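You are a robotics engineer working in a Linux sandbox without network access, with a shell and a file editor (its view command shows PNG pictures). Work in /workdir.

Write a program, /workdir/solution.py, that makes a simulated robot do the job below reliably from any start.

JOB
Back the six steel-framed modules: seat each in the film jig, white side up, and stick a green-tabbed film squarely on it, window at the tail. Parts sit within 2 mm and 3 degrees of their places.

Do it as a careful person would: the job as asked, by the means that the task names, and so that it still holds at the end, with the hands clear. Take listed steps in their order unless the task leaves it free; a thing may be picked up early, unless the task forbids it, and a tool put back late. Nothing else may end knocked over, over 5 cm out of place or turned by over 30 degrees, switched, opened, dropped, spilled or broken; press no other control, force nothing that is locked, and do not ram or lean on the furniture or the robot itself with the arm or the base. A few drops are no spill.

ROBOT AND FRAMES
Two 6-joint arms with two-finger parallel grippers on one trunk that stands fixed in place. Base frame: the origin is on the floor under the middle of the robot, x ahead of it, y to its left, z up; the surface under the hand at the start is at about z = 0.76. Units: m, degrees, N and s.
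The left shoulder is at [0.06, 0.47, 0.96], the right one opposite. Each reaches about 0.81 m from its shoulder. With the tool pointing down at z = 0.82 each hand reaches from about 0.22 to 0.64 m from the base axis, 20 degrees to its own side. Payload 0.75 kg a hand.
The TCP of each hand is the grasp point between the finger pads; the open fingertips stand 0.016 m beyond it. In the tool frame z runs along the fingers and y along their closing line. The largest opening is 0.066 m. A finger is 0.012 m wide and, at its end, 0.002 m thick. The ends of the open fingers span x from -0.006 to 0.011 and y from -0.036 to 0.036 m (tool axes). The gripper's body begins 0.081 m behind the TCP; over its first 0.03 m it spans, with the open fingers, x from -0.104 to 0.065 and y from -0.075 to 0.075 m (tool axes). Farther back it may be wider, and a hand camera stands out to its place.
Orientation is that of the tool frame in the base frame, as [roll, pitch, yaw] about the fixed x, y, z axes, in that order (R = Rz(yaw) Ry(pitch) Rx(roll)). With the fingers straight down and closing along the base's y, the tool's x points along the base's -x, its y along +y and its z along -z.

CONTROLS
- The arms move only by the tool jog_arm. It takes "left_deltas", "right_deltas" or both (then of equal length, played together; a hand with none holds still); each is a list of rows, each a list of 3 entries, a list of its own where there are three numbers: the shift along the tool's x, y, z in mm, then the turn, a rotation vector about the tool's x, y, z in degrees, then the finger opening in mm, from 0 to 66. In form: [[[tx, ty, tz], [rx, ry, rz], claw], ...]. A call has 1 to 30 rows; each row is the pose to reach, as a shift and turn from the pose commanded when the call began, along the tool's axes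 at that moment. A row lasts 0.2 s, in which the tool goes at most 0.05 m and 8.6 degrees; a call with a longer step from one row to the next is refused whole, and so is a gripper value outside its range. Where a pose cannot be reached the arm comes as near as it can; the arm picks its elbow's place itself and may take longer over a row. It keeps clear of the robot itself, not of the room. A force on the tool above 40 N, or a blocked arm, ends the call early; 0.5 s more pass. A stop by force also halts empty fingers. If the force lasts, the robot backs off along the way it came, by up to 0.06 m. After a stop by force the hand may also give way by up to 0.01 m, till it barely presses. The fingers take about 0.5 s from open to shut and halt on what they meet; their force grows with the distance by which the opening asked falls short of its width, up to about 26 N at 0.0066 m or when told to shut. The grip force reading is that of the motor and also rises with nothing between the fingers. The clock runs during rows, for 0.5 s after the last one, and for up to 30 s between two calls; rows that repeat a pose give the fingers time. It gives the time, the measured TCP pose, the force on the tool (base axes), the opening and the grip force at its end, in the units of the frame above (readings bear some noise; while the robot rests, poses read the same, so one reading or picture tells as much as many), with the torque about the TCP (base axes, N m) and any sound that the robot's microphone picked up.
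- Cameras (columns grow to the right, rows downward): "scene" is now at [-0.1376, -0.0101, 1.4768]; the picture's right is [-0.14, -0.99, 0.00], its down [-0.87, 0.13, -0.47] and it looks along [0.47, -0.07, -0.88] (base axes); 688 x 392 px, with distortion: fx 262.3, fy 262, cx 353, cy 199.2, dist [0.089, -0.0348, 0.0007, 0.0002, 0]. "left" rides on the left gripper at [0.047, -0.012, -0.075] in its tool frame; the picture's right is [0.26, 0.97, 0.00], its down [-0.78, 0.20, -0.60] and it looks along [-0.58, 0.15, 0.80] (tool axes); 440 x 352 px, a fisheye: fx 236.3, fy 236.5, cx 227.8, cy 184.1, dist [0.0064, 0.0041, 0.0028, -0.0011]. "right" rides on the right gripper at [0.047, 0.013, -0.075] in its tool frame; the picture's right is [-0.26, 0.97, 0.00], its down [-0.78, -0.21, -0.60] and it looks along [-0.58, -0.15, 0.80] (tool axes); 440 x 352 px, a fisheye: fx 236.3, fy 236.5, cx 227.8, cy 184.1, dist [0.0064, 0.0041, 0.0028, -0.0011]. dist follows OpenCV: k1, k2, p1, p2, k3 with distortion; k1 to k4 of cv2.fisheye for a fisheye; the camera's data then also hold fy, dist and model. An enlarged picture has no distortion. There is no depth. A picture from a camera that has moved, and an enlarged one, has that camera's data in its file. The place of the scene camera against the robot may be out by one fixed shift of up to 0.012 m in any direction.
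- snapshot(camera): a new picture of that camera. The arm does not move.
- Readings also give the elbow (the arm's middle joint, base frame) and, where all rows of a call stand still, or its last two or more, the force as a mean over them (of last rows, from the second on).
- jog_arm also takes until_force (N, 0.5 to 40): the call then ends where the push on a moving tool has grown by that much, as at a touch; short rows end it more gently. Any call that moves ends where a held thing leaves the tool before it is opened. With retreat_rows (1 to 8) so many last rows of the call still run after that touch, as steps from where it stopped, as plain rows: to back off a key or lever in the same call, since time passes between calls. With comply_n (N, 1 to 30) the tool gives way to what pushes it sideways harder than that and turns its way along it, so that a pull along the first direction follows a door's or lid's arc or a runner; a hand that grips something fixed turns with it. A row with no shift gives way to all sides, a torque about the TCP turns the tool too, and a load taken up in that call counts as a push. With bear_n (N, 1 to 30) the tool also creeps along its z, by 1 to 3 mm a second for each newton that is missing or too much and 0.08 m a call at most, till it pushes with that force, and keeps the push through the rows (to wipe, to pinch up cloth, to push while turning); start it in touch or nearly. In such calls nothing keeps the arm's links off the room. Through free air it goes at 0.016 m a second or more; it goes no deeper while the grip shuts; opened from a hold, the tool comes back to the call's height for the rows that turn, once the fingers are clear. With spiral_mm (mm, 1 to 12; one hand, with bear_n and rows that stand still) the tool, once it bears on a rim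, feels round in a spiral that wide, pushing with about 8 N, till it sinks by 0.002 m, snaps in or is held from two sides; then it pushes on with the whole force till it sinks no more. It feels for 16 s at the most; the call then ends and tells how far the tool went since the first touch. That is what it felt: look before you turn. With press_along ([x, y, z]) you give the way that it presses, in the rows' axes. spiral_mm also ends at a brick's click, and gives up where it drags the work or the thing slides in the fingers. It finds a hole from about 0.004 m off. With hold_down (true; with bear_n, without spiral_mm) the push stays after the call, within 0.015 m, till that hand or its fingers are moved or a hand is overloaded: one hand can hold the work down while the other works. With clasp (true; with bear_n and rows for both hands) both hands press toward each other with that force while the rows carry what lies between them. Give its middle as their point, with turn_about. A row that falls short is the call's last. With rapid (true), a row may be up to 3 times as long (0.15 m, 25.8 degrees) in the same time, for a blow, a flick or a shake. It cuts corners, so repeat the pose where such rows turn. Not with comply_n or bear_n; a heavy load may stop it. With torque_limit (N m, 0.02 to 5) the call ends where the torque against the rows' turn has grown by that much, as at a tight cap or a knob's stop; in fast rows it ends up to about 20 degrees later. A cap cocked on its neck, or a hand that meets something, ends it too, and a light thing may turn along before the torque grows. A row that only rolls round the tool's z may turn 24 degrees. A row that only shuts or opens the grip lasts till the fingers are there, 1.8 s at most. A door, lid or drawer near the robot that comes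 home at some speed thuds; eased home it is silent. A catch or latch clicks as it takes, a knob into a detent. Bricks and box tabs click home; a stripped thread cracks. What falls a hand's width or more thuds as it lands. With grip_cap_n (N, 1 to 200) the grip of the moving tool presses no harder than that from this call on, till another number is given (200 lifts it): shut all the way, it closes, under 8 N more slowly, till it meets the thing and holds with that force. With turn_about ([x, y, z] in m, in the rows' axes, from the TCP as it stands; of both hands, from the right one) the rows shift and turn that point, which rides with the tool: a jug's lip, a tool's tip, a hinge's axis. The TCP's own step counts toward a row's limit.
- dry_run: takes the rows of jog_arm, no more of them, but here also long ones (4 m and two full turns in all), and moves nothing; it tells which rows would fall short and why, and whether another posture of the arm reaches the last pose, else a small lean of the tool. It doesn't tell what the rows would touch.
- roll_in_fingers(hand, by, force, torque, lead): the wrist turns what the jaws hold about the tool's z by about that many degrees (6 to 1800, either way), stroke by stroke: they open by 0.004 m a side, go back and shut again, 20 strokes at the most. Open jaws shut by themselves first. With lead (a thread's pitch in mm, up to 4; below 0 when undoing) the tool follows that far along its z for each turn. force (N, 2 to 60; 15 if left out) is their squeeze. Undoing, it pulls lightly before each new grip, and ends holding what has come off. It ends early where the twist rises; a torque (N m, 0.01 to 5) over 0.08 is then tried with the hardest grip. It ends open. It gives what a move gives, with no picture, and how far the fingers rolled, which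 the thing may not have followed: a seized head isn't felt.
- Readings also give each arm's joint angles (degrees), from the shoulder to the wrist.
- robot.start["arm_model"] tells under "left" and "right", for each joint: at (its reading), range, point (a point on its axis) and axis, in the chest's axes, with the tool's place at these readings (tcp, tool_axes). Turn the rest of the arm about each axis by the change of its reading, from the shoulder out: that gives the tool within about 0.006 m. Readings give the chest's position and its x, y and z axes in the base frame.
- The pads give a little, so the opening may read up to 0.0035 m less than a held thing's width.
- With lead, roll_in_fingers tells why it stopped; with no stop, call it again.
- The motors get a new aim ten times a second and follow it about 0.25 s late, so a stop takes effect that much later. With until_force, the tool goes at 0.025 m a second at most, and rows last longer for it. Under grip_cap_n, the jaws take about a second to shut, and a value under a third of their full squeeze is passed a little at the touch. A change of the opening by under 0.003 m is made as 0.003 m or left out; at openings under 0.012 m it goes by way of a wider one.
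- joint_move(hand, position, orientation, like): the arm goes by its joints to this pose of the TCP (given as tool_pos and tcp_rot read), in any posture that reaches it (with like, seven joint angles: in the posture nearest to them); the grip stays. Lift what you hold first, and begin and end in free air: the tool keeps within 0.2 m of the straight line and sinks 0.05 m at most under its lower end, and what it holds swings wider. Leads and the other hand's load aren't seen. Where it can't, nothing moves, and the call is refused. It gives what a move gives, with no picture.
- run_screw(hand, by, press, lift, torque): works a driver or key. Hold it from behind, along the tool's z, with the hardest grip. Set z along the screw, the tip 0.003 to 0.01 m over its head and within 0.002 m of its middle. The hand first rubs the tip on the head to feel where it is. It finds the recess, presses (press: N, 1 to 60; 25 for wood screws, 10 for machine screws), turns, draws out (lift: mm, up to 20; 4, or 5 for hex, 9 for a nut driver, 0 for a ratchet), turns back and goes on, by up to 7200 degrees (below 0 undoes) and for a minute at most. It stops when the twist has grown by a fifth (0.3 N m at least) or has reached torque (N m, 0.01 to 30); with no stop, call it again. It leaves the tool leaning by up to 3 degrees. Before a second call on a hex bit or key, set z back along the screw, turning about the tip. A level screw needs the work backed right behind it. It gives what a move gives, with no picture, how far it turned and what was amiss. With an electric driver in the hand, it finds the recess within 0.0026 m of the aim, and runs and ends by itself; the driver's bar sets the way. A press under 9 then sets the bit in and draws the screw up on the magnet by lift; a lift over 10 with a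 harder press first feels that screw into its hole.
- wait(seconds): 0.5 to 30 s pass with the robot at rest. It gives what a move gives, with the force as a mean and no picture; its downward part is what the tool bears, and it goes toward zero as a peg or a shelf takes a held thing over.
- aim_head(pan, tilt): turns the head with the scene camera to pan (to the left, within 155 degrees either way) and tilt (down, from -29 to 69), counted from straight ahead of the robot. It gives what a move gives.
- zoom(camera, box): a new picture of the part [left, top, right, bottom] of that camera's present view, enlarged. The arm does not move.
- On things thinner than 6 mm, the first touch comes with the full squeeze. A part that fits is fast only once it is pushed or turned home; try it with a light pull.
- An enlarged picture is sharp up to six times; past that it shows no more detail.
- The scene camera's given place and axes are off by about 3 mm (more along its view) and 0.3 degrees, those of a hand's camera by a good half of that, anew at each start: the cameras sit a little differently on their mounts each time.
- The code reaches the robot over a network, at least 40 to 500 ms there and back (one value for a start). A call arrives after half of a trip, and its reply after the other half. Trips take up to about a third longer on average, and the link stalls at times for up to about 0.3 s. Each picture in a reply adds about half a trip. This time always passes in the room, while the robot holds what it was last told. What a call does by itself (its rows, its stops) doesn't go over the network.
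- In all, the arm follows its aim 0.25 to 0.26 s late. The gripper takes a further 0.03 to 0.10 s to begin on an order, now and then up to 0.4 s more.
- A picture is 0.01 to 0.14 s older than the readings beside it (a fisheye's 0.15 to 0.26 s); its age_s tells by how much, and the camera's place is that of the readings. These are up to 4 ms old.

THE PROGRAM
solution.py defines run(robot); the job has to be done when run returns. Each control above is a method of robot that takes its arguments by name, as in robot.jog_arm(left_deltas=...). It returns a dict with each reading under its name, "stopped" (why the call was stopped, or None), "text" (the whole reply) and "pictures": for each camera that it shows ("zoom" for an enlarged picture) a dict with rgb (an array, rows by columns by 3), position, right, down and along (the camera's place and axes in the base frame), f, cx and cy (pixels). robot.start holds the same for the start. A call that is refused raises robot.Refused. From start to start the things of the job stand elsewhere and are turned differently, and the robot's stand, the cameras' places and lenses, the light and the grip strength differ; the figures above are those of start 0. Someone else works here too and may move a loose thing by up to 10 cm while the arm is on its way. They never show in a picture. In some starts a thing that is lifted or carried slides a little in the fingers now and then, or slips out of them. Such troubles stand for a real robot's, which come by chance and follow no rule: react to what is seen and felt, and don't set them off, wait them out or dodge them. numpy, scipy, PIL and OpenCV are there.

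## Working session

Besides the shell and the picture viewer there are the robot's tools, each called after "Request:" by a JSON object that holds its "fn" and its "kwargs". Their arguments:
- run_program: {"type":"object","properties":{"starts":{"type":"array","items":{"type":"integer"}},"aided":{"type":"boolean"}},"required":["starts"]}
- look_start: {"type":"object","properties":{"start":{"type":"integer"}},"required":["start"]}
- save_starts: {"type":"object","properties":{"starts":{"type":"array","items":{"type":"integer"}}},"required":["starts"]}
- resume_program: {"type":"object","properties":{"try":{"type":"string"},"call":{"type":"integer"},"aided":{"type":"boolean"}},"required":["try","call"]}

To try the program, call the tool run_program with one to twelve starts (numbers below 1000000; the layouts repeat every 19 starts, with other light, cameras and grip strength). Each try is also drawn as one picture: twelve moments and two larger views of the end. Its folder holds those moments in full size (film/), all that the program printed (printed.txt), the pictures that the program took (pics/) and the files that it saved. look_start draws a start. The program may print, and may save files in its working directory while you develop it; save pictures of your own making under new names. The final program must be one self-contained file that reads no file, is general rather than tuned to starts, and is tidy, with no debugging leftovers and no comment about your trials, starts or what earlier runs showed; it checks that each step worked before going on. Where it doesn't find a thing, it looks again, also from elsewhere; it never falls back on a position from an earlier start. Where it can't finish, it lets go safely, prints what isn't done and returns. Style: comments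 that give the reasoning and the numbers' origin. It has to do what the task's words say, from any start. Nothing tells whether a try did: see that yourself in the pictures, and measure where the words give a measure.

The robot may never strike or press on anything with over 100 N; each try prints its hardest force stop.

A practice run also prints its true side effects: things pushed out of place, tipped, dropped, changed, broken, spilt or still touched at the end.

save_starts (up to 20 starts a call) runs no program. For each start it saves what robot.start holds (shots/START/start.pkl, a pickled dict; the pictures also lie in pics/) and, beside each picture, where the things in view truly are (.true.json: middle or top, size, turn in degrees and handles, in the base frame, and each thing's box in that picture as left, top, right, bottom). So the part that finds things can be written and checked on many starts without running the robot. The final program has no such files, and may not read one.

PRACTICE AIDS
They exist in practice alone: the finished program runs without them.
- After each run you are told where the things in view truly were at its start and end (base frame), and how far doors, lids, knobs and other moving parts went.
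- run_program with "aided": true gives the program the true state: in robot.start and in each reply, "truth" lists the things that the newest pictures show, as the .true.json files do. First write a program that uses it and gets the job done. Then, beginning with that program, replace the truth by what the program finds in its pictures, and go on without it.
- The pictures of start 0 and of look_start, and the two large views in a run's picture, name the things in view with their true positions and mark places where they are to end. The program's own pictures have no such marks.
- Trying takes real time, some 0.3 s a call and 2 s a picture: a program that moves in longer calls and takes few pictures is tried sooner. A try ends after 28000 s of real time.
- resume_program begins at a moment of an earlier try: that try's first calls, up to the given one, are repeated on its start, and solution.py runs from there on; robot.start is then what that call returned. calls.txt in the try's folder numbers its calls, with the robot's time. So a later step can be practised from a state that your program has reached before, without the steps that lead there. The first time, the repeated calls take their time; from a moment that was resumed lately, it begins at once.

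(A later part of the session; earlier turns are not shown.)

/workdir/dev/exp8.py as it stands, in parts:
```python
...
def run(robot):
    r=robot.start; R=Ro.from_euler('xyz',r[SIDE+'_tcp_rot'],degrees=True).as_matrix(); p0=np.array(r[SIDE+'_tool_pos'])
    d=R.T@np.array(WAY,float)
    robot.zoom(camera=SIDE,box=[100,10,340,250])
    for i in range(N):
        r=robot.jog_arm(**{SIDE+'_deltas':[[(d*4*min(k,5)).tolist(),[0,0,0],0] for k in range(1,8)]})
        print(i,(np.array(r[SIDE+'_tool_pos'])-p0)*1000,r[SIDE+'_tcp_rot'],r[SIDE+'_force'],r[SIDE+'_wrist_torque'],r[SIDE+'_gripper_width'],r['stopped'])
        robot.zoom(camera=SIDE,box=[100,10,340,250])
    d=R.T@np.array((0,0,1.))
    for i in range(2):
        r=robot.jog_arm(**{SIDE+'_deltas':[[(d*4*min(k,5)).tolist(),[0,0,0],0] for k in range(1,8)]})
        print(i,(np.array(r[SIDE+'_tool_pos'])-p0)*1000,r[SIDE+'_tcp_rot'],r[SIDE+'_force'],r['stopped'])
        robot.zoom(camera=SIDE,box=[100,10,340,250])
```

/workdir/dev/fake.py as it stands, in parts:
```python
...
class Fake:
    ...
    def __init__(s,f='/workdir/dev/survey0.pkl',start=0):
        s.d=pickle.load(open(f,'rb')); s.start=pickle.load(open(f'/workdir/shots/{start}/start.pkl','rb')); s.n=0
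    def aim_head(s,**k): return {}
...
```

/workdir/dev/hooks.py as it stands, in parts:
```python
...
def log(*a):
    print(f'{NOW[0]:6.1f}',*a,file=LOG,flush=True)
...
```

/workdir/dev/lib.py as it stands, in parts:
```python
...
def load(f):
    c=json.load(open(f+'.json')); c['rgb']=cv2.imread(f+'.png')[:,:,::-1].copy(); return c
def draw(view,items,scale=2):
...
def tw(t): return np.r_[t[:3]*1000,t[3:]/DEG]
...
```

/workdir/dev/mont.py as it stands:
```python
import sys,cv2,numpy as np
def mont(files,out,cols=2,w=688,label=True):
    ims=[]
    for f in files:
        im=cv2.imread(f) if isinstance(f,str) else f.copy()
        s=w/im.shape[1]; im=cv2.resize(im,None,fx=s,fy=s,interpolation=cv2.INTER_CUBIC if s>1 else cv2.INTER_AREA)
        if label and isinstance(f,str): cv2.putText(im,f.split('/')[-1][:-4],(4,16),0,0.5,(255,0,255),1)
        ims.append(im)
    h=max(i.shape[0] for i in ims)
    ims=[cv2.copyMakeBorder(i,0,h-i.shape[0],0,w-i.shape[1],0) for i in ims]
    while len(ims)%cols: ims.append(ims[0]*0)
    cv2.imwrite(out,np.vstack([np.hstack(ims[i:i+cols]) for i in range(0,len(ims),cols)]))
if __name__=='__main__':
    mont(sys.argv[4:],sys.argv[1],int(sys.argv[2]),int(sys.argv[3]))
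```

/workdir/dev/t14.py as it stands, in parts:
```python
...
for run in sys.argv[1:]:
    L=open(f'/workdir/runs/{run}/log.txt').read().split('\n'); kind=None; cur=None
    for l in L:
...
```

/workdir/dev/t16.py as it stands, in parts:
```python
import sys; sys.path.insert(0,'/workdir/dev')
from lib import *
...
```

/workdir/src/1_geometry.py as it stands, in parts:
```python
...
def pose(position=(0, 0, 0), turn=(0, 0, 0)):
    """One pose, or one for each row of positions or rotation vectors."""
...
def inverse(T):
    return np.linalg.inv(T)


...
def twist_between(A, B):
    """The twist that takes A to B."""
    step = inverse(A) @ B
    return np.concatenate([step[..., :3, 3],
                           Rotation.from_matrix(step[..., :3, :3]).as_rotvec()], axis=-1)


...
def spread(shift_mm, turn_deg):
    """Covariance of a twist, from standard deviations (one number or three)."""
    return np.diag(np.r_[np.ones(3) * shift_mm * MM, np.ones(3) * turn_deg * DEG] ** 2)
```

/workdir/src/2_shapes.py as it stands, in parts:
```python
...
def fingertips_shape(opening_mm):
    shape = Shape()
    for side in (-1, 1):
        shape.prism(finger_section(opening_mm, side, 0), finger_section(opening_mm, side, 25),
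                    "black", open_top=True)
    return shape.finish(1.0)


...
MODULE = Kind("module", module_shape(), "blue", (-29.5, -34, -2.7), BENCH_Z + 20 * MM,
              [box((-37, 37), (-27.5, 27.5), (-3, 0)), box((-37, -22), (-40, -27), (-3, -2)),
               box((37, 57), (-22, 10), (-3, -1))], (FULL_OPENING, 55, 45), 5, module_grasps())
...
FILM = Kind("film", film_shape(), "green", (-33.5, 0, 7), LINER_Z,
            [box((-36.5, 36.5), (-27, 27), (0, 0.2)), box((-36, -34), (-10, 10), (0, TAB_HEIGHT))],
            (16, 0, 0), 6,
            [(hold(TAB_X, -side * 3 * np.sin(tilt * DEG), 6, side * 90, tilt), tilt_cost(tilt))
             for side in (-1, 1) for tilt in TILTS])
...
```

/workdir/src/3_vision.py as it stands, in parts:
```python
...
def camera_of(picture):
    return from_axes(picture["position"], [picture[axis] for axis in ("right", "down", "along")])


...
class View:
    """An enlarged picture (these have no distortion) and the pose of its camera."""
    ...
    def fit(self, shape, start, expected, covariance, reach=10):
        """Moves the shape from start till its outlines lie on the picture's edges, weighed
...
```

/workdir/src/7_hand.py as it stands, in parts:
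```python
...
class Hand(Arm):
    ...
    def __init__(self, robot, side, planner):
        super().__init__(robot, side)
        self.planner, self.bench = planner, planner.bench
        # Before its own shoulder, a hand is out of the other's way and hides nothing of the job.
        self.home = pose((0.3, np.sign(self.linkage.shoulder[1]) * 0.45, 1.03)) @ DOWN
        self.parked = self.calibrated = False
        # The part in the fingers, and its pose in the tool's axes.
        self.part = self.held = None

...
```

View /workdir/v/a.png

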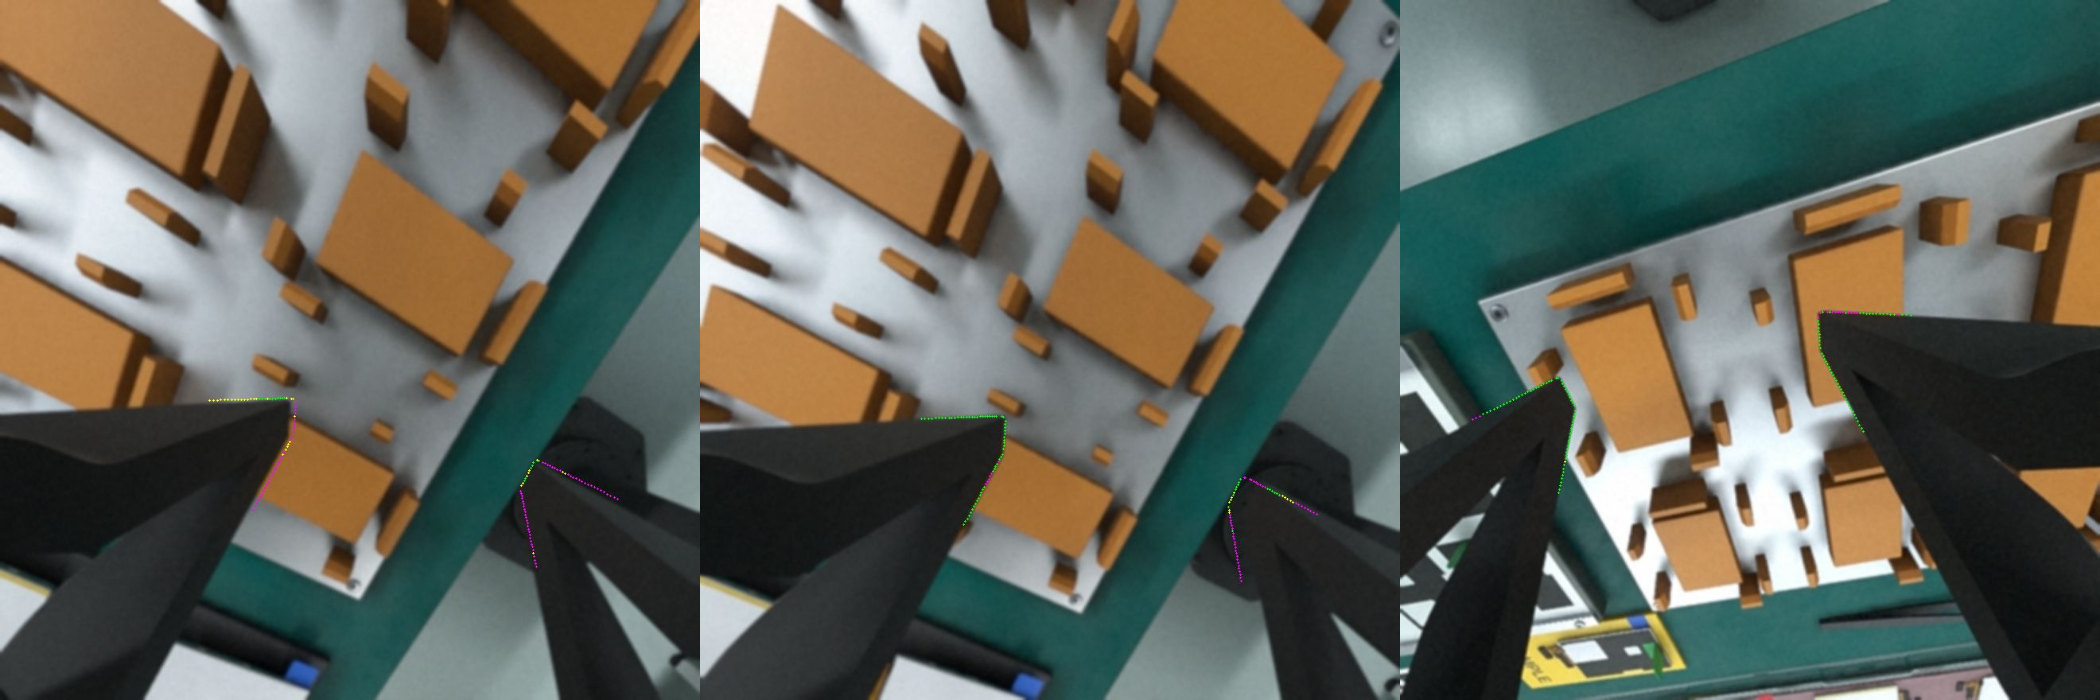

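```bash
cd /workdir && cat src/3_vision.py && grep -n "def fingertips_shape" -B40 -A25 src/2_shapes.py
```

```text
# ---------------------------------------------------------------- seeing

# A fixed cloud of 150 twists of unit spread; the first is none.
SCATTER = np.random.default_rng(0).normal(size=(150, 6)) * (np.arange(150) > 0)[:, None]


def ramp(value, low, high):
    return np.clip((value - low) / (high - low), 0, 1)


def camera_of(picture):
    return from_axes(picture["position"], [picture[axis] for axis in ("right", "down", "along")])


def window(picture, local):
    """The box of a camera's whole picture that holds these points, given in its own axes."""
    aside = norm(local[:, :2]) + 1e-9
    angle = np.arctan2(aside, local[:, 2])
    radius = angle if picture["model"] == "fisheye" else np.tan(np.minimum(angle, 1.0))
    radius = radius * (1 + picture["dist"][0] * radius ** 2 + picture["dist"][1] * radius ** 4)
    pixels = picture["f"] * local[:, :2] * (radius / aside)[:, None] + (picture["cx"], picture["cy"])
    size = np.array(picture["rgb"].shape[1::-1])
    low = np.clip(pixels.min(axis=0), 0, size - 40)
    return [int(v) for v in (*low, *np.clip(pixels.max(axis=0), low + 40, size))]


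def shifts(T, reach, step, yaws=(0,)):
    """A grid of poses about T: level shifts, and turns about its own z."""
    steps = np.arange(-round(reach / step), round(reach / step) + 1) * step
    moves = pose([(x, y, 0) for x in steps for y in steps])
    return np.concatenate([moves @ T @ level((0, 0, 0), yaw * DEG) for yaw in yaws])


class View:
    """An enlarged picture (these have no distortion) and the pose of its camera."""

    def __init__(self, picture):
        self.f, self.centre = picture["f"], np.array([picture["cx"], picture["cy"]])
        self.camera = camera_of(picture)
        self.rgb = cv2.GaussianBlur(picture["rgb"].astype(np.float32), (0, 0), 0.7)
        self.size = np.array(self.rgb.shape[1::-1])
        # For each pixel, the height under which all is hidden by something known.
        self.hidden = np.zeros(self.rgb.shape[:2], np.float32)
        self.colours = self._colours()

    def _colours(self):
        """How much each pixel looks like each colour, 0 to 1. Hues are ratios, taken after
        balancing on the palest pixels, so that light and colour cast matter little."""
        rgb = cv2.GaussianBlur(self.rgb, (0, 0), 0.5)
        low, high = rgb.min(axis=2), rgb.max(axis=2)
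        pale = (low > 0.7 * high) & (low > 110) & (high < 245)
        if pale.sum() > 500:
            white = np.median(rgb[pale], axis=0)
            rgb = rgb * (white.mean() / white)
        r, g, b = np.moveaxis(rgb, 2, 0)
        low, high = rgb.min(axis=2), rgb.max(axis=2)
        scale = high + 15
        grey = 1 - ramp((high - low) / scale, 0.2, 0.36)
        warm = ramp((r - b) / scale, 0.18, 0.34)
        orange = warm * ramp((r - g) / (np.abs(r - b) + 5), 0.26, 0.42)
        # Glare washes the modules' yellow stripe out to a third of its strength.
        return {"orange": orange,
                "yellow": ramp((np.minimum(r, g) - b) / scale, 0.07, 0.16) * (1 - ramp(orange, 0.2, 0.6)),
                "pink": ramp((r - g) / scale, 0.06, 0.16),
                "blue": ramp((b - np.maximum(r, g)) / scale, 0.12, 0.26),
                "green": ramp((g - np.maximum(r, b)) / scale, 0.13, 0.27),
                "black": grey * (1 - ramp(high, 80, 125)),
                "light": np.maximum(grey, warm - orange) * ramp(high, 75, 125)}

    def project(self, points):
        """Pixels of points in the base frame; what is behind the camera falls far outside."""
        local = apply(inverse(self.camera), points)
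        return self.f * local[..., :2] / np.maximum(local[..., 2:], 1e-4) + self.centre

    def on_plane(self, pixel, z):
        ray = self.camera[:3, :3] @ np.r_[(np.asarray(pixel) - self.centre) / self.f, 1]
        return self.camera[:3, 3] + ray * (z - self.camera[2, 3]) / ray[2]

    def hide(self, solids):
        """Marks what these convex solids cover, plus two pixels."""
        for corners in solids:
            hull = cv2.convexHull(np.clip(self.project(corners), -5000, 5000).astype(np.int32))
            mask = cv2.fillConvexPoly(np.zeros_like(self.hidden), hull, 1)
            cv2.polylines(mask, [hull], True, 1, 5)
            self.hidden = np.maximum(self.hidden, mask * np.float32(corners[:, 2].max() + MM))

    def sample(self, image, pixels, outside=0):
        pixels = np.clip(pixels, -9, 9999).astype(np.float32)
        flat = pixels.reshape(-1, pixels.shape[-2], 2)
        values = np.concatenate([cv2.remap(image, flat[i:i + 30000], None, cv2.INTER_LINEAR,
                                           borderValue=outside)
                                 for i in range(0, len(flat), 30000)])
        return values.reshape(pixels.shape[:-1] + image.shape[2:])

    def shows(self, pixels, z):
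        return self.sample(self.hidden, np.rint(pixels), outside=9) < z

    def share(self, colour, points):
        """How much of these points shows the colour."""
        return self.sample(self.colours[colour], self.project(points)).mean(axis=-1)

    def blobs(self, colour, z):
        """The middles of the colour's patches, taken to lie at this height."""
        mask = ((self.colours[colour] > 0.4) & (self.hidden < z)).astype(np.uint8)
        mask = cv2.morphologyEx(mask, cv2.MORPH_OPEN, np.ones((3, 3), np.uint8))
        middles = cv2.connectedComponentsWithStats(mask)[3][1:]
        return [self.on_plane(pixel, z) for pixel in middles]

    def match(self, shape, poses):
        """How well the shape's spots agree with the picture at each pose, -1 to 1."""
        score, total = 0, 0
        for points, colour, weight in shape.spots:
            points = apply(poses, points)
            pixels = self.project(points)
            agree = 2 * self.sample(self.colours[colour], pixels) - 1
            agree *= self.shows(pixels, points[..., 2])
            score, total = score + weight * agree.mean(axis=1), total + abs(weight)
        return score / total

    def search(self, shape, guesses, covariance):
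        """The best match among the guesses, improved by scattered tries of shrinking size."""
        best = guesses[self.match(shape, guesses).argmax()]
        scatter = SCATTER @ np.linalg.cholesky(covariance + 1e-12 * np.eye(6)).T
        for scale in (1, 1, 0.6, 0.6, 0.3):
            tries = twisted(best, scale * scatter)
            best = tries[self.match(shape, tries).argmax()]
        return best

    def _silhouette(self, shape, T):
        """The shape's edge samples in sight: indices, pixels, outward normals, spacing."""
        eye = apply(inverse(T), self.camera[:3, 3])
        facing = np.einsum("nfk,nk->nf", shape.faces, eye - shape.points)
        index = np.flatnonzero(facing[:, 0] * facing[:, 1] <= 0)
        points = apply(T, shape.points)
        index = index[self.shows(self.project(points), points[:, 2])[index]]
        pixels = self.project(points[index])
        along, inward = (self.project(apply(T, shape.points[index] + 1e-4 * way[index])) - pixels
                         for way in (shape.along, shape.inward))
        length = np.linalg.norm(along, axis=1) + 1e-9
        normals = along[:, ::-1] * (1, -1) / length[:, None]
        normals *= np.where((normals * inward).sum(axis=1) > 0, -1, 1)[:, None]
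        return index, pixels, normals, length * shape.pitch / 1e-4

    def _edges(self, pixels, z, normals, colours, reach):
        """How far along each normal its colour ends (pixels), and where it does at all.
        The colour picks the edge; the steepest change of the picture places it."""
        steps = np.arange(-reach - 2, reach + 2.01, 0.5)
        line = pixels[:, None] + steps[None, :, None] * normals[:, None]
        inside = np.zeros(line.shape[:2], np.float32)
        for colour in set(colours):
            inside[colours == colour] = self.sample(self.colours[colour], line[colours == colour])
        rgb = self.sample(self.rgb, line)
        slope = np.linalg.norm(np.gradient(rgb, axis=1), axis=2)
        # A shadow may look black too, but is still paler than the black thing that casts it.
        bright = rgb.max(axis=2) + 10
        paler = ramp(bright[:, 8:] / bright[:, :-8], 1.1, 1.35) * (colours == "black")[:, None]
        ends = np.zeros_like(inside)
        ends[:, 4:-4] = inside[:, :-8] * np.maximum(1 - inside[:, 8:], paler)
        # The rim of the picture or of a hidden patch is no edge.
        ends *= cv2.erode(self.shows(line, z[:, None]).astype(np.uint8), np.ones((1, 5)))
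        peak = (slope >= np.roll(slope, 1, axis=1)) & (slope > np.roll(slope, -1, axis=1))
        merit = ends * peak * np.sqrt(slope) * np.exp(-0.7 * (steps / reach) ** 2)
        best, row = np.clip(merit.argmax(axis=1), 1, len(steps) - 2), np.arange(len(pixels))
        before, at, after = (slope[row, best + i] for i in (-1, 0, 1))
        fine = 0.25 * (before - after) / np.minimum(before - 2 * at + after, -1e-6)
        return steps[best] + np.clip(fine, -0.5, 0.5), (ends[row, best] > 0.3) & (at > 2)

    def fit(self, shape, start, expected, covariance, reach=10):
        """Moves the shape from start till its outlines lie on the picture's edges, weighed
        against the expected pose and its covariance. Edges far from the rest are ignored."""
        T, prior = start, np.linalg.inv(covariance)
        result = Fit(T, np.zeros((6, 6)), 0.0, 0.0)
        for reach in [r for r in (16, 10, 7, 5) if r <= reach] + [3.5, 2.5, 2.5]:
            index, pixels, normals, spacing = self._silhouette(shape, T)
            if len(index) < 10:
                break
            z = apply(T, shape.points[index])[:, 2]
            shift, found = self._edges(pixels, z, normals, shape.colour[index], reach)
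            points, normals = shape.points[index][found], normals[found]
            goal = (pixels[found] + shift[found, None] * normals)
            length = (shape.weight[index] * spacing)[found]
            for _ in range(4):
                to_camera = inverse(self.camera) @ T
                local = apply(to_camera, points)
                miss = ((goal - self.project(apply(T, points))) * normals).sum(axis=1)
                pull = np.c_[normals, -(normals * local[:, :2]).sum(axis=1) / local[:, 2]]
                pull = pull * self.f / local[:, 2:] @ to_camera[:3, :3]
                jacobian = np.c_[pull, np.cross(points, pull)]
                # An edge 60 pixels long is taken to be good to 0.3 pixels.
                weight = length / 60 / 0.3 ** 2 / (1 + (miss / (0.45 * reach)) ** 2) ** 2
                information = jacobian.T @ (jacobian * weight[:, None])
                T = twisted(T, np.linalg.solve(
                    information + prior,
                    jacobian.T @ (weight * miss) - prior @ twist_between(expected, T)))
            good = spacing[found][np.abs(miss) < 1].sum()
            result = Fit(T, information, good / spacing.sum(), good)
        return result


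class Fit:
    """A fitted pose, what the picture tells about it (an inverse covariance), and how much
    of the outline in sight lies on edges: as a share and in pixels."""

    def __init__(self, T, information, share, length):
        self.pose, self.information, self.share, self.length = T, information, share, length


186-    inner = x - BAR_WIDTH
187-    # By the light, the pale part ends at the liner's edge or at that of the steel under it.
188-    for half in (y - 2.5, y + 2):
189-        shape.outline(rectangle((-inner, inner), (-half, half)), "light", skip=(1, 3))
190-    shape.outline(rectangle((inner, x), (-y, y), 3), "light", skip=(3,))
191-    shape.outline(rectangle((-x, -inner), (-y, y), 3), "light", skip=(1,))
192-    shape.patch(ring(inner - 4, y - 10, 0, 12), "light", 1.0)
193-    shape.patch(ring(x + 6, y + 6, 0, 12), "light", -1.0)
194-    return shape.finish(2.0)
195-
196-
197-LINER = liner_shape()
198-
199-
200-def from_bars(points):
201-    """How far points, given in the liner's axes, lie beside the nearer bar; below zero under it."""
202-    middle, half = (LINER_HALF[0] - BAR_WIDTH / 2, 0), (BAR_WIDTH / 2, LINER_HALF[1])
203-    beyond = np.abs(np.abs(points[..., :2]) - np.array(middle) * MM) - np.array(half) * MM
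204-    return norm(np.maximum(beyond, 0)) + np.minimum(beyond.max(axis=-1), 0)
205-
206-
207-# A finger is a wedge with a slight toe-in. The middle of its 10 mm tip, in tool axes:
208-TIP = np.array([4.0, 0.0, 16.0]) * MM
209-FULL_OPENING = 66.0
210-
211-
212-def finger_section(opening_mm, side, back_mm):
213-    """The corners of a finger's cross-section, so far back from its tip."""
214-    x = (-0.9 - 0.35 * back_mm, 8.9 + 0.24 * back_mm)
215-    y = side * (opening_mm / 2 + np.array([0.24 + 0.09 * back_mm, 2.0 + 0.35 * back_mm]))
216-    return rectangle(x, y, 16 - back_mm)
217-
218-
219-def finger_solids(opening_mm):
220-    """Each finger's wedge and its knuckle."""
221-    return [solid for side in (-1, 1) for solid in (
222-        np.vstack([finger_section(opening_mm, side, back) for back in (0, 70)]) * MM,
223-        box((24, 30.5), side * (opening_mm / 2 + np.array([4, 28])), (-50, -60)))]
224-
225-
226:def fingertips_shape(opening_mm):
227-    shape = Shape()
228-    for side in (-1, 1):
229-        shape.prism(finger_section(opening_mm, side, 0), finger_section(opening_mm, side, 25),
230-                    "black", open_top=True)
231-    return shape.finish(1.0)
232-
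233-
234-def finger_points(openings_mm):
235-    """Points on the fingers' edges and faces, at these openings."""
236-    sections = np.array([finger_section(opening, side, back) for opening in openings_mm
237-                         for side in (-1, 1) for back in range(0, 64, 4)]) * MM
238-    return np.vstack([*sections, *(sections[:, ::2] + sections[:, 1::2]) / 2])
239-
240-
241-def body_points():
242-    """Points on the rest of the gripper: the fingers' rail, the camera, the bracket that stands
243-    out opposite to it, and the wrist. Each is a strip between two (x, z), with its half width."""
244-    strips = [((-30, -81), (30, -81), 75), ((-30, -105), (30, -105), 75),
245-              ((-28, -54), (31, -50), 55), ((40, -78), (60, -68), 24), ((60, -68), (70, -82), 24),
246-              ((-40, -90), (-97, -104), 21), ((-97, -104), (-107, -108), 21),
247-              ((-107, -108), (-116, -134), 21), ((-45, -200), (45, -200), 45)]
248-    return np.array([(x, y, z) for a, b, half in strips
249-                     for x, z in np.linspace(a, b, int(norm(np.subtract(a, b)) / 14) + 2)
250-                     for y in np.linspace(-half, half, half // 7 + 1)]) * MM
251-
```

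```bash
cd /workdir && cat dev/pics.py dev/lib.py | head -60; ls runs/034_start59/pics | head -30; cat runs/034_start59/pics/$(ls runs/034_start59/pics | grep json | sed -n 12p) | head -c 900; grep -n "def best_pointing" -A28 src/6_plan.py
```

```text
import glob,re
def pic(run,t):
    ts=[float(l.split()[1]) for l in open(f'/workdir/runs/{run}/calls.txt') if l.strip().endswith('zoom')]
    fs=sorted(glob.glob(f'/workdir/runs/{run}/pics/*_zoom.png'),key=lambda f:int(f.split('/')[-1].split('_')[0]))
    assert len(ts)==len(fs),(len(ts),len(fs))
    return fs[min(range(len(ts)),key=lambda i:abs(ts[i]-t-.3))][:-4]
import glob,json,cv2,numpy as np,pickle
for _f in sorted(glob.glob('/workdir/src/[1-9]_*.py')): exec(compile(open(_f).read(),_f,'exec'))
np.set_printoptions(linewidth=200,precision=2,suppress=True)
def load(f):
    c=json.load(open(f+'.json')); c['rgb']=cv2.imread(f+'.png')[:,:,::-1].copy(); return c
def draw(view,items,scale=2):
    im=cv2.resize(np.clip(view.rgb,0,255).astype(np.uint8)[:,:,::-1],None,fx=scale,fy=scale,interpolation=cv2.INTER_CUBIC)
    h=cv2.resize(view.hidden,None,fx=scale,fy=scale,interpolation=cv2.INTER_NEAREST)>0; im[h,0]=np.minimum(im[h,0].astype(int)+50,255)
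    for shape,T in items:
        i,px,n,sp=view._silhouette(shape,T)
        if len(i)==0: continue
        d,ok=view._edges(px,apply(T,shape.points[i])[:,2],n,shape.colour[i],2.5)
        for u,o,dd in zip(px,ok,d): cv2.circle(im,tuple(np.round((u+.5)*scale-.5).astype(int)),1 if scale>1 else 0,((0,255,0) if abs(dd)<1 else (0,255,255)) if o else (255,0,255),-1)
    return im
def tw(t): return np.r_[t[:3]*1000,t[3:]/DEG]
from mont import mont
def undist(c,box=(100,10,340,250),size=440):
    from geo import proj,camR
    f=315.3; cx,cy=237.6,331.6; R=camR(c)
    u,v=np.meshgrid(np.arange(size),np.arange(size)); P=np.stack([(u-cx)/f,(v-cy)/f,np.ones(u.shape)],-1)@R.T+np.array(c['position'])
    uv=proj(c,P).astype(np.float32); d=dict(c); d.update(rgb=cv2.remap(c['rgb'],uv[...,0],uv[...,1],cv2.INTER_CUBIC),f=f,cx=cx,cy=cy); return d
def loadlog(f):
    out=[]
    with open(f,'rb') as h:
        while True:
            try: out.append(pickle.load(h))
            except EOFError: return out
000_left.json
000_left.png
000_right.json
000_right.png
000_scene.json
000_scene.png
004_scene.json
004_scene.png
005_zoom.json
005_zoom.png
006_zoom.json
006_zoom.png
007_zoom.json
007_zoom.png
008_zoom.json
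008_zoom.png
009_zoom.json
009_zoom.png
010_zoom.json
010_zoom.png
011_zoom.json
011_zoom.png
013_zoom.json
013_zoom.png
014_zoom.json
014_zoom.png
015_zoom.json
015_zoom.png
016_zoom.json
016_zoom.png
{"position": [-0.1224, 0.0001, 1.4928], "right": [0.0011, -1.0, 0.0], "down": [-0.7673, -0.0008, -0.6413], "along": [0.6413, 0.0007, -0.7673], "f": 1856.6, "cx": -277.3, "cy": 316.1, "age_s": 0.024}235:    def best_pointing(self, arms, points, fingers):
236-        """The arm and the pose of its tool that best bring the fingertips to one of the points."""
237-        tools = (pose(points)[:, None] @ POINTING).reshape(-1, 4, 4)
238-        heights = self.bench.heights(self.bench.parts)
239-        costs = np.array([self.tool_costs(arm, tools, heights, fingers, 0) for arm in arms])
240-        costs += np.tile(POINTING_COSTS, len(points))
241-        if costs.min() == np.inf:
242-            raise Trouble("no hand reaches there")
243-        arm, tool = np.unravel_index(costs.argmin(), costs.shape)
244-        return arms[arm], tools[tool]
245-
246-    def grasp_costs(self, kind, place, heights, allowance):
247-        """For a part at this place: the cost of each arm with each grasp, in one row."""
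248-        return np.concatenate([np.max([self.tool_costs(arm, T @ kind.grasps, heights, kind.fingers,
249-                                                       allowance) for T in place.stops], axis=0)
250-                               + kind.grasp_costs / 2 for arm in self.arms])
251-
252-    def best_grasp(self, start, place):
253-        """The cost, arm and grasp of a hop, with all other parts where they are now."""
254-        kind, heights = start.part.kind, self.bench.heights(self.bench.others(start.part))
255-        costs = (self.grasp_costs(kind, start, heights, kind.slack)
256-                 + self.grasp_costs(kind, place, heights, self.DROP))
257-        arm, grasp = divmod(costs.argmin(), len(kind.grasps))
258-        return costs.min(), self.arms[arm], kind.grasps[grasp]
259-
260-    def next_hop(self):
261-        """The first hop (start, place) of the cheapest way to fill most nests, or None."""
262-        bench = self.bench
263-        heights = bench.heights(bench.seated(FILM))
```

Request:
{"fn": "save_starts", "kwargs": {"starts": [59]}}

```text
shots/59: start.pkl, pics/000_scene.true.json, pics/000_right.true.json, pics/000_left.true.json
```

```bash
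cd /workdir && cat > dev/t15.py <<'P'
# fingertip calibration in all open-finger hand pictures of a run
import sys; sys.path.insert(0,'/workdir/dev')
from lib import *; from pics import pic
run,start,side=sys.argv[1],sys.argv[2],sys.argv[3]
st=pickle.load(open(f'/workdir/shots/{start}/start.pkl','rb'))
rd=pose(st[side+'_tool_pos'],Rotation.from_euler('xyz',st[side+'_tcp_rot'],degrees=True).as_rotvec())
given=inverse(rd)@camera_of(st['pictures'][side])
L=[l.replace('[',' ').replace(']',' ').split() for l in open(f'/workdir/runs/{run}/log.txt')]
ims=[]
kind=None
for w in L:
    if len(w)<3: continue
    op=None
    if w[1]=='pick': kind=(MODULE if w[3]=='module' else FILM) if w[2]==side else None
    if w[1]=='calibrate' and w[2]==side: op=66
    if w[1]=='sight' and kind is MODULE: op=kind.opening
    if w[1]=='grip': kind=None
    if op is None: continue
    v=View(load(pic(run,float(w[0])))); v.camera=given
    sh=fingertips_shape(op); f=v.fit(sh,np.eye(4),np.eye(4),spread(3,.1),16)
    m=inverse(f.pose)@given
    sd=np.sqrt(np.diag(inverse(f.information+inverse(spread(3,.1)))))[:3]*1000
    print(w[0],op,'%.2f'%f.share,tw(twist_between(given,m))[:3],sd)
    ims.append(draw(v,[(sh,f.pose)],2)[400:])
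    if len(ims)>=14: break
cv2.imwrite('/workdir/v/a.png',np.vstack([np.hstack([cv2.resize(x,(880,480)) for x in ims[i:i+2]]) for i in (1,5)]))
P
python3 dev/t15.py 034_start59 59 left; grep -n "^MODULE = \|^FILM = " -A6 src/2_shapes.py src/6_plan.py
```

```text
25.4 66 0.49 [ 1.13 -0.66  0.66] [0.23 0.16 0.44]
27.4 66 0.58 [ 3.49  1.61 -6.57] [0.22 0.14 0.52]
65.4 66.0 0.52 [ 1.26 -0.89  1.3 ] [0.21 0.28 0.67]
67.5 66.0 0.43 [ 1.32 -0.86  1.43] [0.67 0.7  1.5 ]
117.0 66.0 0.57 [ 1.04 -0.68  0.55] [0.07 0.08 0.21]
119.1 66.0 0.66 [ 1.09 -0.78  0.56] [0.08 0.07 0.21]
163.3 66.0 0.61 [ 1.   -0.59  0.55] [0.14 0.07 0.21]
165.5 66.0 0.68 [ 1.05 -0.65  0.49] [0.11 0.08 0.34]
210.3 66.0 0.46 [ 1.19 -0.85  1.17] [0.22 0.29 0.69]
212.4 66.0 0.04 [13.6   6.78 -0.98] [0.99 0.79 2.48]
261.4 66.0 0.50 [ 1.16 -0.76  0.88] [0.11 0.13 0.32]
263.6 66.0 0.48 [ 1.1  -0.73  0.7 ] [0.18 0.18 0.42]
313.5 66.0 0.41 [ 1.01 -0.65  0.58] [0.09 0.09 0.28]
315.6 66.0 0.19 [ 1.42 -0.22 -0.91] [0.54 0.28 1.68]
src/2_shapes.py:310:MODULE = Kind("module", module_shape(), "blue", (-29.5, -34, -2.7), BENCH_Z + 20 * MM,
src/2_shapes.py-311-              [box((-37, 37), (-27.5, 27.5), (-3, 0)), box((-37, -22), (-40, -27), (-3, -2)),
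src/2_shapes.py-312-               box((37, 57), (-22, 10), (-3, -1))], (FULL_OPENING, 55, 45), 5, module_grasps())
src/2_shapes.py-313-# A film is pinched by its upright tab, high enough to clear the posts, and never by its glue.
src/2_shapes.py:314:FILM = Kind("film", film_shape(), "green", (-33.5, 0, 7), LINER_Z,
src/2_shapes.py-315-            [box((-36.5, 36.5), (-27, 27), (0, 0.2)), box((-36, -34), (-10, 10), (0, TAB_HEIGHT))],
src/2_shapes.py-316-            (16, 0, 0), 6,
src/2_shapes.py-317-            [(hold(TAB_X, -side * 3 * np.sin(tilt * DEG), 6, side * 90, tilt), tilt_cost(tilt))
src/2_shapes.py-318-             for side in (-1, 1) for tilt in TILTS])
src/2_shapes.py-319-KINDS = (MODULE, FILM)
src/2_shapes.py-320-
```

```bash
cd /workdir && cat src/6_plan.py
```

```text
# ---------------------------------------------------------------- planning
# Neither arm reaches all nests, and a grip that reaches one may not suit the way a part lies.
# So a part goes in hops, each with one arm and one grasp, and is put down in between:
# on a vacated pad of the holder, on the film plate, or in a nest that is still empty.

class Heights:
    """Maps of how high things stand, with a cell to the millimetre. The one for the fingers has
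    1.5 mm to spare round each thing, the one for the gripper's body and for travel 9 mm."""

    SIZE = np.array([1000, 1700])

    def __init__(self, jig, solids):
        self.origin = jig[:2, 3] - self.SIZE / 2 * MM
        # Fingertips may touch the bare bench; the body keeps over all that lies flat on it.
        self.fine = np.full(self.SIZE, BENCH_Z - 3 * MM, np.float32)
        self.wide = np.full(self.SIZE, JIG_Z - 2 * MM, np.float32)
        for solid in sorted(solids, key=lambda solid: solid[:, 2].max()):
            hull, top = cv2.convexHull(self._cells(solid)[:, ::-1].copy()), solid[:, 2].max()
            for heights, margin in [(self.fine, 3), (self.wide, 18)][:1 + (top > JIG_Z - 2 * MM)]:
                cv2.fillConvexPoly(heights, hull, top)
                cv2.polylines(heights, [hull], True, top, margin)
        self.wide[self.SIZE[0] // 2 + round(TRAYS / MM):] = BENCH_Z + 0.2
        # The robot keeps its hands out of a box round its own base, as dry runs show.
        self.wide[:max(0, round((0.175 - self.origin[0]) / MM))] = 0.92

    def _cells(self, points):
        cells = np.rint((points[..., :2] - self.origin) / MM).astype(np.int32)
        return np.clip(cells, 0, self.SIZE - 1).astype(np.int32)

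    def depth(self, heights, tools, points):
        points = apply(tools, points)
        cells = self._cells(points)
        return (heights[cells[..., 0], cells[..., 1]] - points[..., 2]).max(axis=-1)

    def lack(self, tools, fingers):
        """How much higher the tool would have to be for 1 mm under the fingers, 4 under the body."""
        return np.maximum(0, np.maximum(self.depth(self.fine, tools, fingers) + 1 * MM,
                                        self.depth(self.wide, tools, BODY) + 4 * MM))

    def lack_on_way(self, tools, points):
        """The same in travel, where the arm strays by up to a centimetre: 18 mm under all."""
        return self.depth(self.wide, tools, np.vstack([points, BODY])) + 18 * MM


class Place:
    """Where a part lies (part) or may be put. In a nest, level is what the nest has to hold
    before: 0 nothing, 1 a module. A lean tips the part while the fingers have it there,
    and a slide is the shift by which it is drawn out before it is lifted."""

    def __init__(self, T, part=None, nest=None, level=0, lean=None, slide=None, cost=0):
        self.pose, self.part, self.nest, self.level, self.cost = T, part, nest, level, cost
        self.leaning, self.slide = lean is not None, slide
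        self.lean = lean if self.leaning else np.eye(4)
        self.held = T @ self.lean
        self.stops = [self.held] if slide is None else [pose(share * slide) @ self.held
                                                        for share in (0, 0.5, 1)]


class Bench:
    """What is known of the things on the bench."""

    def __init__(self):
        self.jig = self.liner = None
        self.fixed, self.bars, self.parts = [], [], []
        # Where each kind may be put down, and where a part did not come up when it was lifted.
        self.spots, self.stuck = {kind: [] for kind in KINDS}, []

    def set_jig(self, jig, tall):
        self.jig, self.fixed = jig, [apply(jig, solid) for solid in jig_solids()]
        self.fixed += [box((-22, 22), (-22, 22), (0, 35)) + point for point in tall]

    def set_liner(self, liner):
        """Films may be put down anywhere on the liner, 10 mm or more from its bars."""
        self.liner, (x, y) = liner, LINER_HALF
        self.bars = [apply(liner, box((side * x, side * (x - BAR_WIDTH)), (-y, y), (0, 3)))
                     for side in (-1, 1)]
        self.fixed.append(apply(liner, box((-x, x), (-y, y), (-14, 0))))
        self.spots[FILM] = [liner @ level(np.array(point) * MM, yaw * DEG) for yaw in (0, 90, -90)
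                            for point in grid((-44, 44), (-58, 58), 0.5, 35)]

    def seat(self, nest):
        """The pose of a module in this nest, and of the film on it."""
        return self.jig @ pose((*NESTS[nest], MODULE_THICK))

    def levels(self):
        return tuple(sum(part.nest == nest for part in self.parts) for nest in range(len(NESTS)))

    def seated(self, kind):
        return [part for part in self.parts if part.kind is kind and part.nest is not None]

    def loose(self):
        return [part for part in self.parts if part.nest is None]

    def note_pads(self, views):
        """Modules may be put down on the holder's pink pads. Level modules that lie on them show
        where these are, and how high; a pad that is not seen again is given up."""
        def seen(point):
            return (max(view.share("pink", point[None]) for view in views) > 0.5
                    or any(part.kind.covers(part.pose, point, 2 * MM) for part in self.loose()))

        lying = [part.pose for part in self.loose() if part.kind is MODULE
                 and tilt_of(part.pose) < 4 * DEG and self.off_jig(MODULE, part.pose)
                 and abs(part.pose[2, 3] - MODULE.usual_z) < 6 * MM]
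        pads = [T for T in self.spots[MODULE][::2] if seen(T[:3, 3])]
        pads += [level((*T[:2, 3], np.median(lying, axis=0)[2, 3]), yaw_of(T))
                 for T in lying if all(apart(T, pad) > 30 * MM for pad in pads)]
        self.spots[MODULE] = [pad @ level((0, 0, 0), yaw) for pad in pads for yaw in (0, np.pi)]

    def off_jig(self, kind, T):
        local, (low, high) = apply(inverse(self.jig) @ T, kind.points)[:, :2], np.transpose(PLATE)
        return ((local < low * MM) | (local > high * MM)).any(axis=1).all()

    def heights(self, parts):
        return Heights(self.jig, self.fixed + solids_of(parts))

    def rest_parts(self, eye):
        """The head's camera at this point is unsure of depth. So a loose part that seems to be
        sunk into something is moved toward it till it lies on top."""
        heights = self.heights([part for part in self.parts if part.nest is not None])
        for part in self.loose():
            way = eye - part.pose[:3, 3]
            poses = pose(np.outer(np.arange(0, 15, 0.5) * MM, way / way[2])) @ part.pose
            face = np.array(grid((-33, 33), (-23, 23), part.kind.solids[0][0, 2] / MM, 6)) * MM
            part.pose = poses[np.argmax(heights.depth(heights.fine, poses, face) < MM)]

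    def others(self, part):
        return [other for other in self.parts if other is not part]

    def overlapping(self, kind, T):
        """The loose parts that come within 3 mm of a part at T or of the fingers that hold it."""
        fingers = apply(kind.grasps[kind.grasp_costs.argmin()], kind.fingers[kind.fingers[:, 2] > 0])
        points = apply(T, np.vstack([kind.points, fingers]))
        return [part for part in self.loose() if apart(part.pose, T) < 0.13
                and part.kind.covers(part.pose, points, 3 * MM).any()]

    def on_top_of(self, part):
        """The loose parts that lie on this one."""
        points = apply(part.pose, part.kind.points)

        def lies_on(other):
            shared = points[other.kind.covers(other.pose, points, -2 * MM)]
            return len(shared) > 1 and apply(inverse(other.pose), shared)[:, 2].mean() < 0

        return [other for other in self.loose() if other is not part and lies_on(other)]

    def pinned(self, film):
        """Whether the film runs under a clamp bar; the head's camera is good to 3 mm in this."""
        if self.liner is None:
            return False
        points = apply(inverse(self.liner) @ film.pose, FILM.points)
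        return (((from_bars(points) < 3 * MM) & (np.abs(points[:, 2]) < 5 * MM)).any()
                or any(norm(film.tab - tab) < 10 * MM for tab in self.stuck))

    def slides(self, film):
        """The level shifts that draw a pinned film out, each with a cost. That takes some 10 N,
        which the arm trails by 10 mm, so they end 15 mm from the bars. The tab can't pass under
        a bar, nor the film through what stands higher; other films should not be shoved."""
        heights, others = self.heights([]), [part for part in self.loose() if part is not film]
        to_liner, tab = inverse(self.liner), FILM.solids[1]
        points = apply(film.pose, FILM.points)
        beside = from_bars(apply(to_liner, points))
        clamped = points[beside < max(beside.min(), 0) + 3 * MM].mean(axis=0)
        slides = []
        for angle in yaw_of(self.liner) + np.arange(0, 360, 22.5) * DEG:
            way = np.array([np.cos(angle), np.sin(angle), 0])
            poses = pose(np.outer(np.arange(0, 180, 5) * MM, way)) @ film.pose
            free = from_bars(apply(to_liner @ poses, FILM.points)).min(axis=1) > 15 * MM
            poses = poses[:free.argmax() + 1]
            gaps = from_bars(apply(to_liner @ poses, tab)).min(axis=1)
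            depths = heights.depth(heights.fine, poses, FILM.points)
            if (free.any() and gaps.min() > min(gaps[0], 4 * MM) - 0.5 * MM
                    and depths.max() < max(depths[0], 4 * MM) + MM):
                swept, slide = apply(poses, FILM.points), poses[-1, :3, 3] - poses[0, :3, 3]
                shoved = sum(part.kind.covers(part.pose, swept, 0).any() for part in others)
                # A pull that passes beside the clamped patch twists the tab in the fingers.
                lever = abs(np.cross(way, clamped - apply(film.pose, FILM.tab))[2])
                slides.append((slide, norm(slide) / 0.025 + lever / 0.015 + 20 * shoved))
        return slides

    def ways_to_take(self, part, handy):
        """Only a film that handy(part) finds hard to reach is taken with leaning fingers."""
        if part.kind is MODULE:
            return [Place(part.pose, part)]
        leans = [(None, 0)] + ([] if handy(part) else FILM_LEANS)
        return [Place(part.pose, part, lean=lean, slide=slide, cost=cost + extra)
                for slide, cost in (self.slides(part) if self.pinned(part) else [(None, 0)])
                for lean, extra in leans]

    def places(self, kind, handy):
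        """Costs are in the units of a hop, which counts 10."""
        places = [place for part in self.loose() if part.kind is kind and not self.on_top_of(part)
                  for place in self.ways_to_take(part, handy)]
        places += [Place(T) for T in self.spots[kind]]
        for nest in range(len(NESTS)):
            seat, level = self.seat(nest), KINDS.index(kind)
            places.append(Place(seat, nest=nest, level=level))
            places += [Place(seat, nest=nest, level=level, lean=lean, cost=cost)
                       for lean, cost in LEANS[kind]]
            if kind is FILM:
                places.append(Place(raised(seat, -MODULE_THICK), nest=nest, cost=3))
        return places


# The farthest nests can lie just out of a level part's reach. A film is then set down on its
# head edge and a module on an edge of the pedestal, and each tips home between the posts.
# In the same way, leaning fingers tip a far film up as they pinch its tab.
FILM_LEANS = [(turned_about((-36.5, 0, 0), (0, -a * DEG, 0)), 6 + a) for a in (4, 8, 12, 18, 24)]
LEANS = {FILM: FILM_LEANS[:3],
         MODULE: [(turned_about((0, -np.sign(a) * 18, -3), (a * DEG, 0, 0)), 6 + abs(a))
                  for a in (-20, -15, -10, -5, 5, 10, 15, 20)]}


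class Planner:
    HOP = 10
    # A part may be let go this far over its seat, just clear of the posts, which guide it.
    DROP = 10 * MM

    def __init__(self, bench):
        self.bench, self.arms, self.failures, self.cleared = bench, [], [], set()

    def tool_costs(self, arm, tools, heights, fingers, allowance):
        """The cost of each pose of the tool: it grows near the joints' limits, where the pose has
        to be raised to clear things, and near poses at which something went wrong before."""
        room = arm.room_at(tools)
        costs = np.where(room > 0, 12 * np.exp(-np.abs(room) / (3 * DEG)), np.inf)
        usable = np.flatnonzero(room > 0)
        if len(usable):
            lack = heights.lack(tools[usable], fingers)
            costs[usable] += np.where(lack <= allowance, self.HOP * lack / max(allowance, MM), np.inf)
        for failed in self.failures:
            step = twist_between(failed, tools)
            costs += 6 * ((norm(step[:, :3]) < 15 * MM) & (norm(step[:, 3:]) < 12 * DEG))
        return costs

    def best_pointing(self, arms, points, fingers):
        """The arm and the pose of its tool that best bring the fingertips to one of the points."""
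        tools = (pose(points)[:, None] @ POINTING).reshape(-1, 4, 4)
        heights = self.bench.heights(self.bench.parts)
        costs = np.array([self.tool_costs(arm, tools, heights, fingers, 0) for arm in arms])
        costs += np.tile(POINTING_COSTS, len(points))
        if costs.min() == np.inf:
            raise Trouble("no hand reaches there")
        arm, tool = np.unravel_index(costs.argmin(), costs.shape)
        return arms[arm], tools[tool]

    def grasp_costs(self, kind, place, heights, allowance):
        """For a part at this place: the cost of each arm with each grasp, in one row."""
        return np.concatenate([np.max([self.tool_costs(arm, T @ kind.grasps, heights, kind.fingers,
                                                       allowance) for T in place.stops], axis=0)
                               + kind.grasp_costs / 2 for arm in self.arms])

    def best_grasp(self, start, place):
        """The cost, arm and grasp of a hop, with all other parts where they are now."""
        kind, heights = start.part.kind, self.bench.heights(self.bench.others(start.part))
        costs = (self.grasp_costs(kind, start, heights, kind.slack)
                 + self.grasp_costs(kind, place, heights, self.DROP))
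        arm, grasp = divmod(costs.argmin(), len(kind.grasps))
        return costs.min(), self.arms[arm], kind.grasps[grasp]

    def next_hop(self):
        """The first hop (start, place) of the cheapest way to fill most nests, or None."""
        bench = self.bench
        heights = bench.heights(bench.seated(FILM))
        routes = [Routes(self, kind, heights) for kind in KINDS]
        while True:
            first, complete = self._search(routes)
            clearing = None if complete else self._clearing_hop(routes)
            if clearing or not first:
                return clearing
            route, source, target = first
            start, place = route.places[source], route.places[target]
            if not start.part:
                start = next(Place(part.pose, part) for part in bench.seated(MODULE)
                             if part.nest == start.nest)
            if self.best_grasp(start, place)[0] < np.inf:
                return start, place
            route.costs[source, target] = np.inf

    def _search(self, routes):
        """Dijkstra's search over what the nests hold; each step takes the handiest loose part."""
        levels, loose = self.bench.levels(), frozenset(self.bench.loose())
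        in_way = set().union(*(route.in_way for route in routes))
        queue, seen, order = [(0, 0, levels, loose, None)], set(), itertools.count(1)
        best, most = None, sum(levels)
        while queue and most < 2 * len(NESTS):
            cost, _, levels, loose, first = heapq.heappop(queue)
            if (levels, loose & in_way) in seen:
                continue
            seen.add((levels, loose & in_way))
            if sum(levels) > most:
                best, most = first, sum(levels)
            for route in routes:
                for step, source, target, after in route.steps(levels, loose, in_way):
                    # Films wait till all modules are seated, unless that costs a hop or more.
                    step += 2 * levels.count(0) * (route.kind is FILM)
                    # An awkward part waits too, as it gets easier when the others are gone.
                    step += 0 if first else route.places[source].cost
                    heapq.heappush(queue, (cost + step, next(order), after,
                                           loose - {route.places[source].part},
                                           first or (route, source, target)))
        return best, most == 2 * len(NESTS)

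    def _clearing_hop(self, routes):
        """A hop that takes a loose part off a nest or another part to a free spot, or None.
        Each part is cleared away once only, since a later plan may put it there on purpose."""
        in_way = set().union(*(route.in_way for route in routes),
                             *map(self.bench.on_top_of, self.bench.loose())) - self.cleared
        hops = [(route.costs[i, j], start, place) for route in routes
                for i, start in enumerate(route.places) if start.part in in_way
                for j, place in enumerate(route.places)
                if not place.part and place.nest is None and not route.blockers[j]]
        for cost, start, place in sorted(hops, key=lambda hop: hop[0]):
            if cost < np.inf and self.best_grasp(start, place)[0] < np.inf:
                self.cleared.add(start.part)
                return start, place
        return None


class Routes:
    """The cost of a hop between any two places for one kind of part. Loose parts are left out
    of the heights here, since most of them will be gone by the time of a later hop."""

    def __init__(self, planner, kind, heights):
        def handy(part):
            return planner.grasp_costs(kind, Place(part.pose), heights, kind.slack).min() < 4

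        bench = planner.bench
        self.kind, self.places, self.level = kind, bench.places(kind, handy), KINDS.index(kind)
        self.blockers = [set(bench.overlapping(kind, place.pose)) for place in self.places]
        self.in_way = {part for place, parts in zip(self.places, self.blockers) for part in parts
                       if place.nest is not None and bench.levels()[place.nest] <= place.level}
        take, put = (np.array([planner.grasp_costs(kind, place, heights, allowance)
                               for place in self.places])
                     for allowance in (kind.slack, planner.DROP))
        poses = np.array([place.pose for place in self.places])
        extra = np.array([place.cost for place in self.places])
        self.costs = ((take[:, None] + put).min(axis=2) + planner.HOP + extra[:, None] + extra
                      + 3 * apart(poses[:, None], poses))

    def steps(self, levels, loose, in_way):
        """Each way to fill a nest a level higher: cost, the first hop's places, levels after."""
        places = list(enumerate(self.places))
        groups = [([i for i, p in places if p.part in loose - in_way], loose)]
        groups += [([i], loose - {p.part}) for i, p in places if p.part in loose & in_way]
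        if self.kind is MODULE:
            # A seated module without a film may go on to another nest.
            groups += [([i], loose) for i, p in places
                       if p.nest is not None and not p.leaning and levels[p.nest] == 1]
        for sources, left in groups:
            free = [(i, p) for i, p in places if not (p.part or self.blockers[i] & left)
                    and (p.nest is None or levels[p.nest] == p.level)]
            if not sources:
                continue
            costs, first = self._cheapest(sources, [i for i, p in free
                                                    if p.level == 0 and not p.leaning])
            for i, goal in free:
                if goal.nest is not None and goal.level == self.level and costs[i] < np.inf:
                    source, after = self.places[first[i, 0]], list(levels)
                    after[goal.nest] += 1
                    if not source.part:
                        after[source.nest] -= 1
                    yield costs[i], *first[i], tuple(after)

    def _cheapest(self, sources, relays):
        """For each place the cost from any source by up to two relays, and that way's first hop."""
        costs = self.costs[sources].min(axis=0)
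        first = np.c_[np.array(sources)[self.costs[sources].argmin(axis=0)], np.arange(len(costs))]
        for _ in range(2 if relays else 0):
            via = costs[relays, None] + self.costs[relays]
            better = via.min(axis=0) < costs
            first[better] = first[relays][via.argmin(axis=0)[better]]
            costs = np.minimum(costs, via.min(axis=0))
        return costs, first
```

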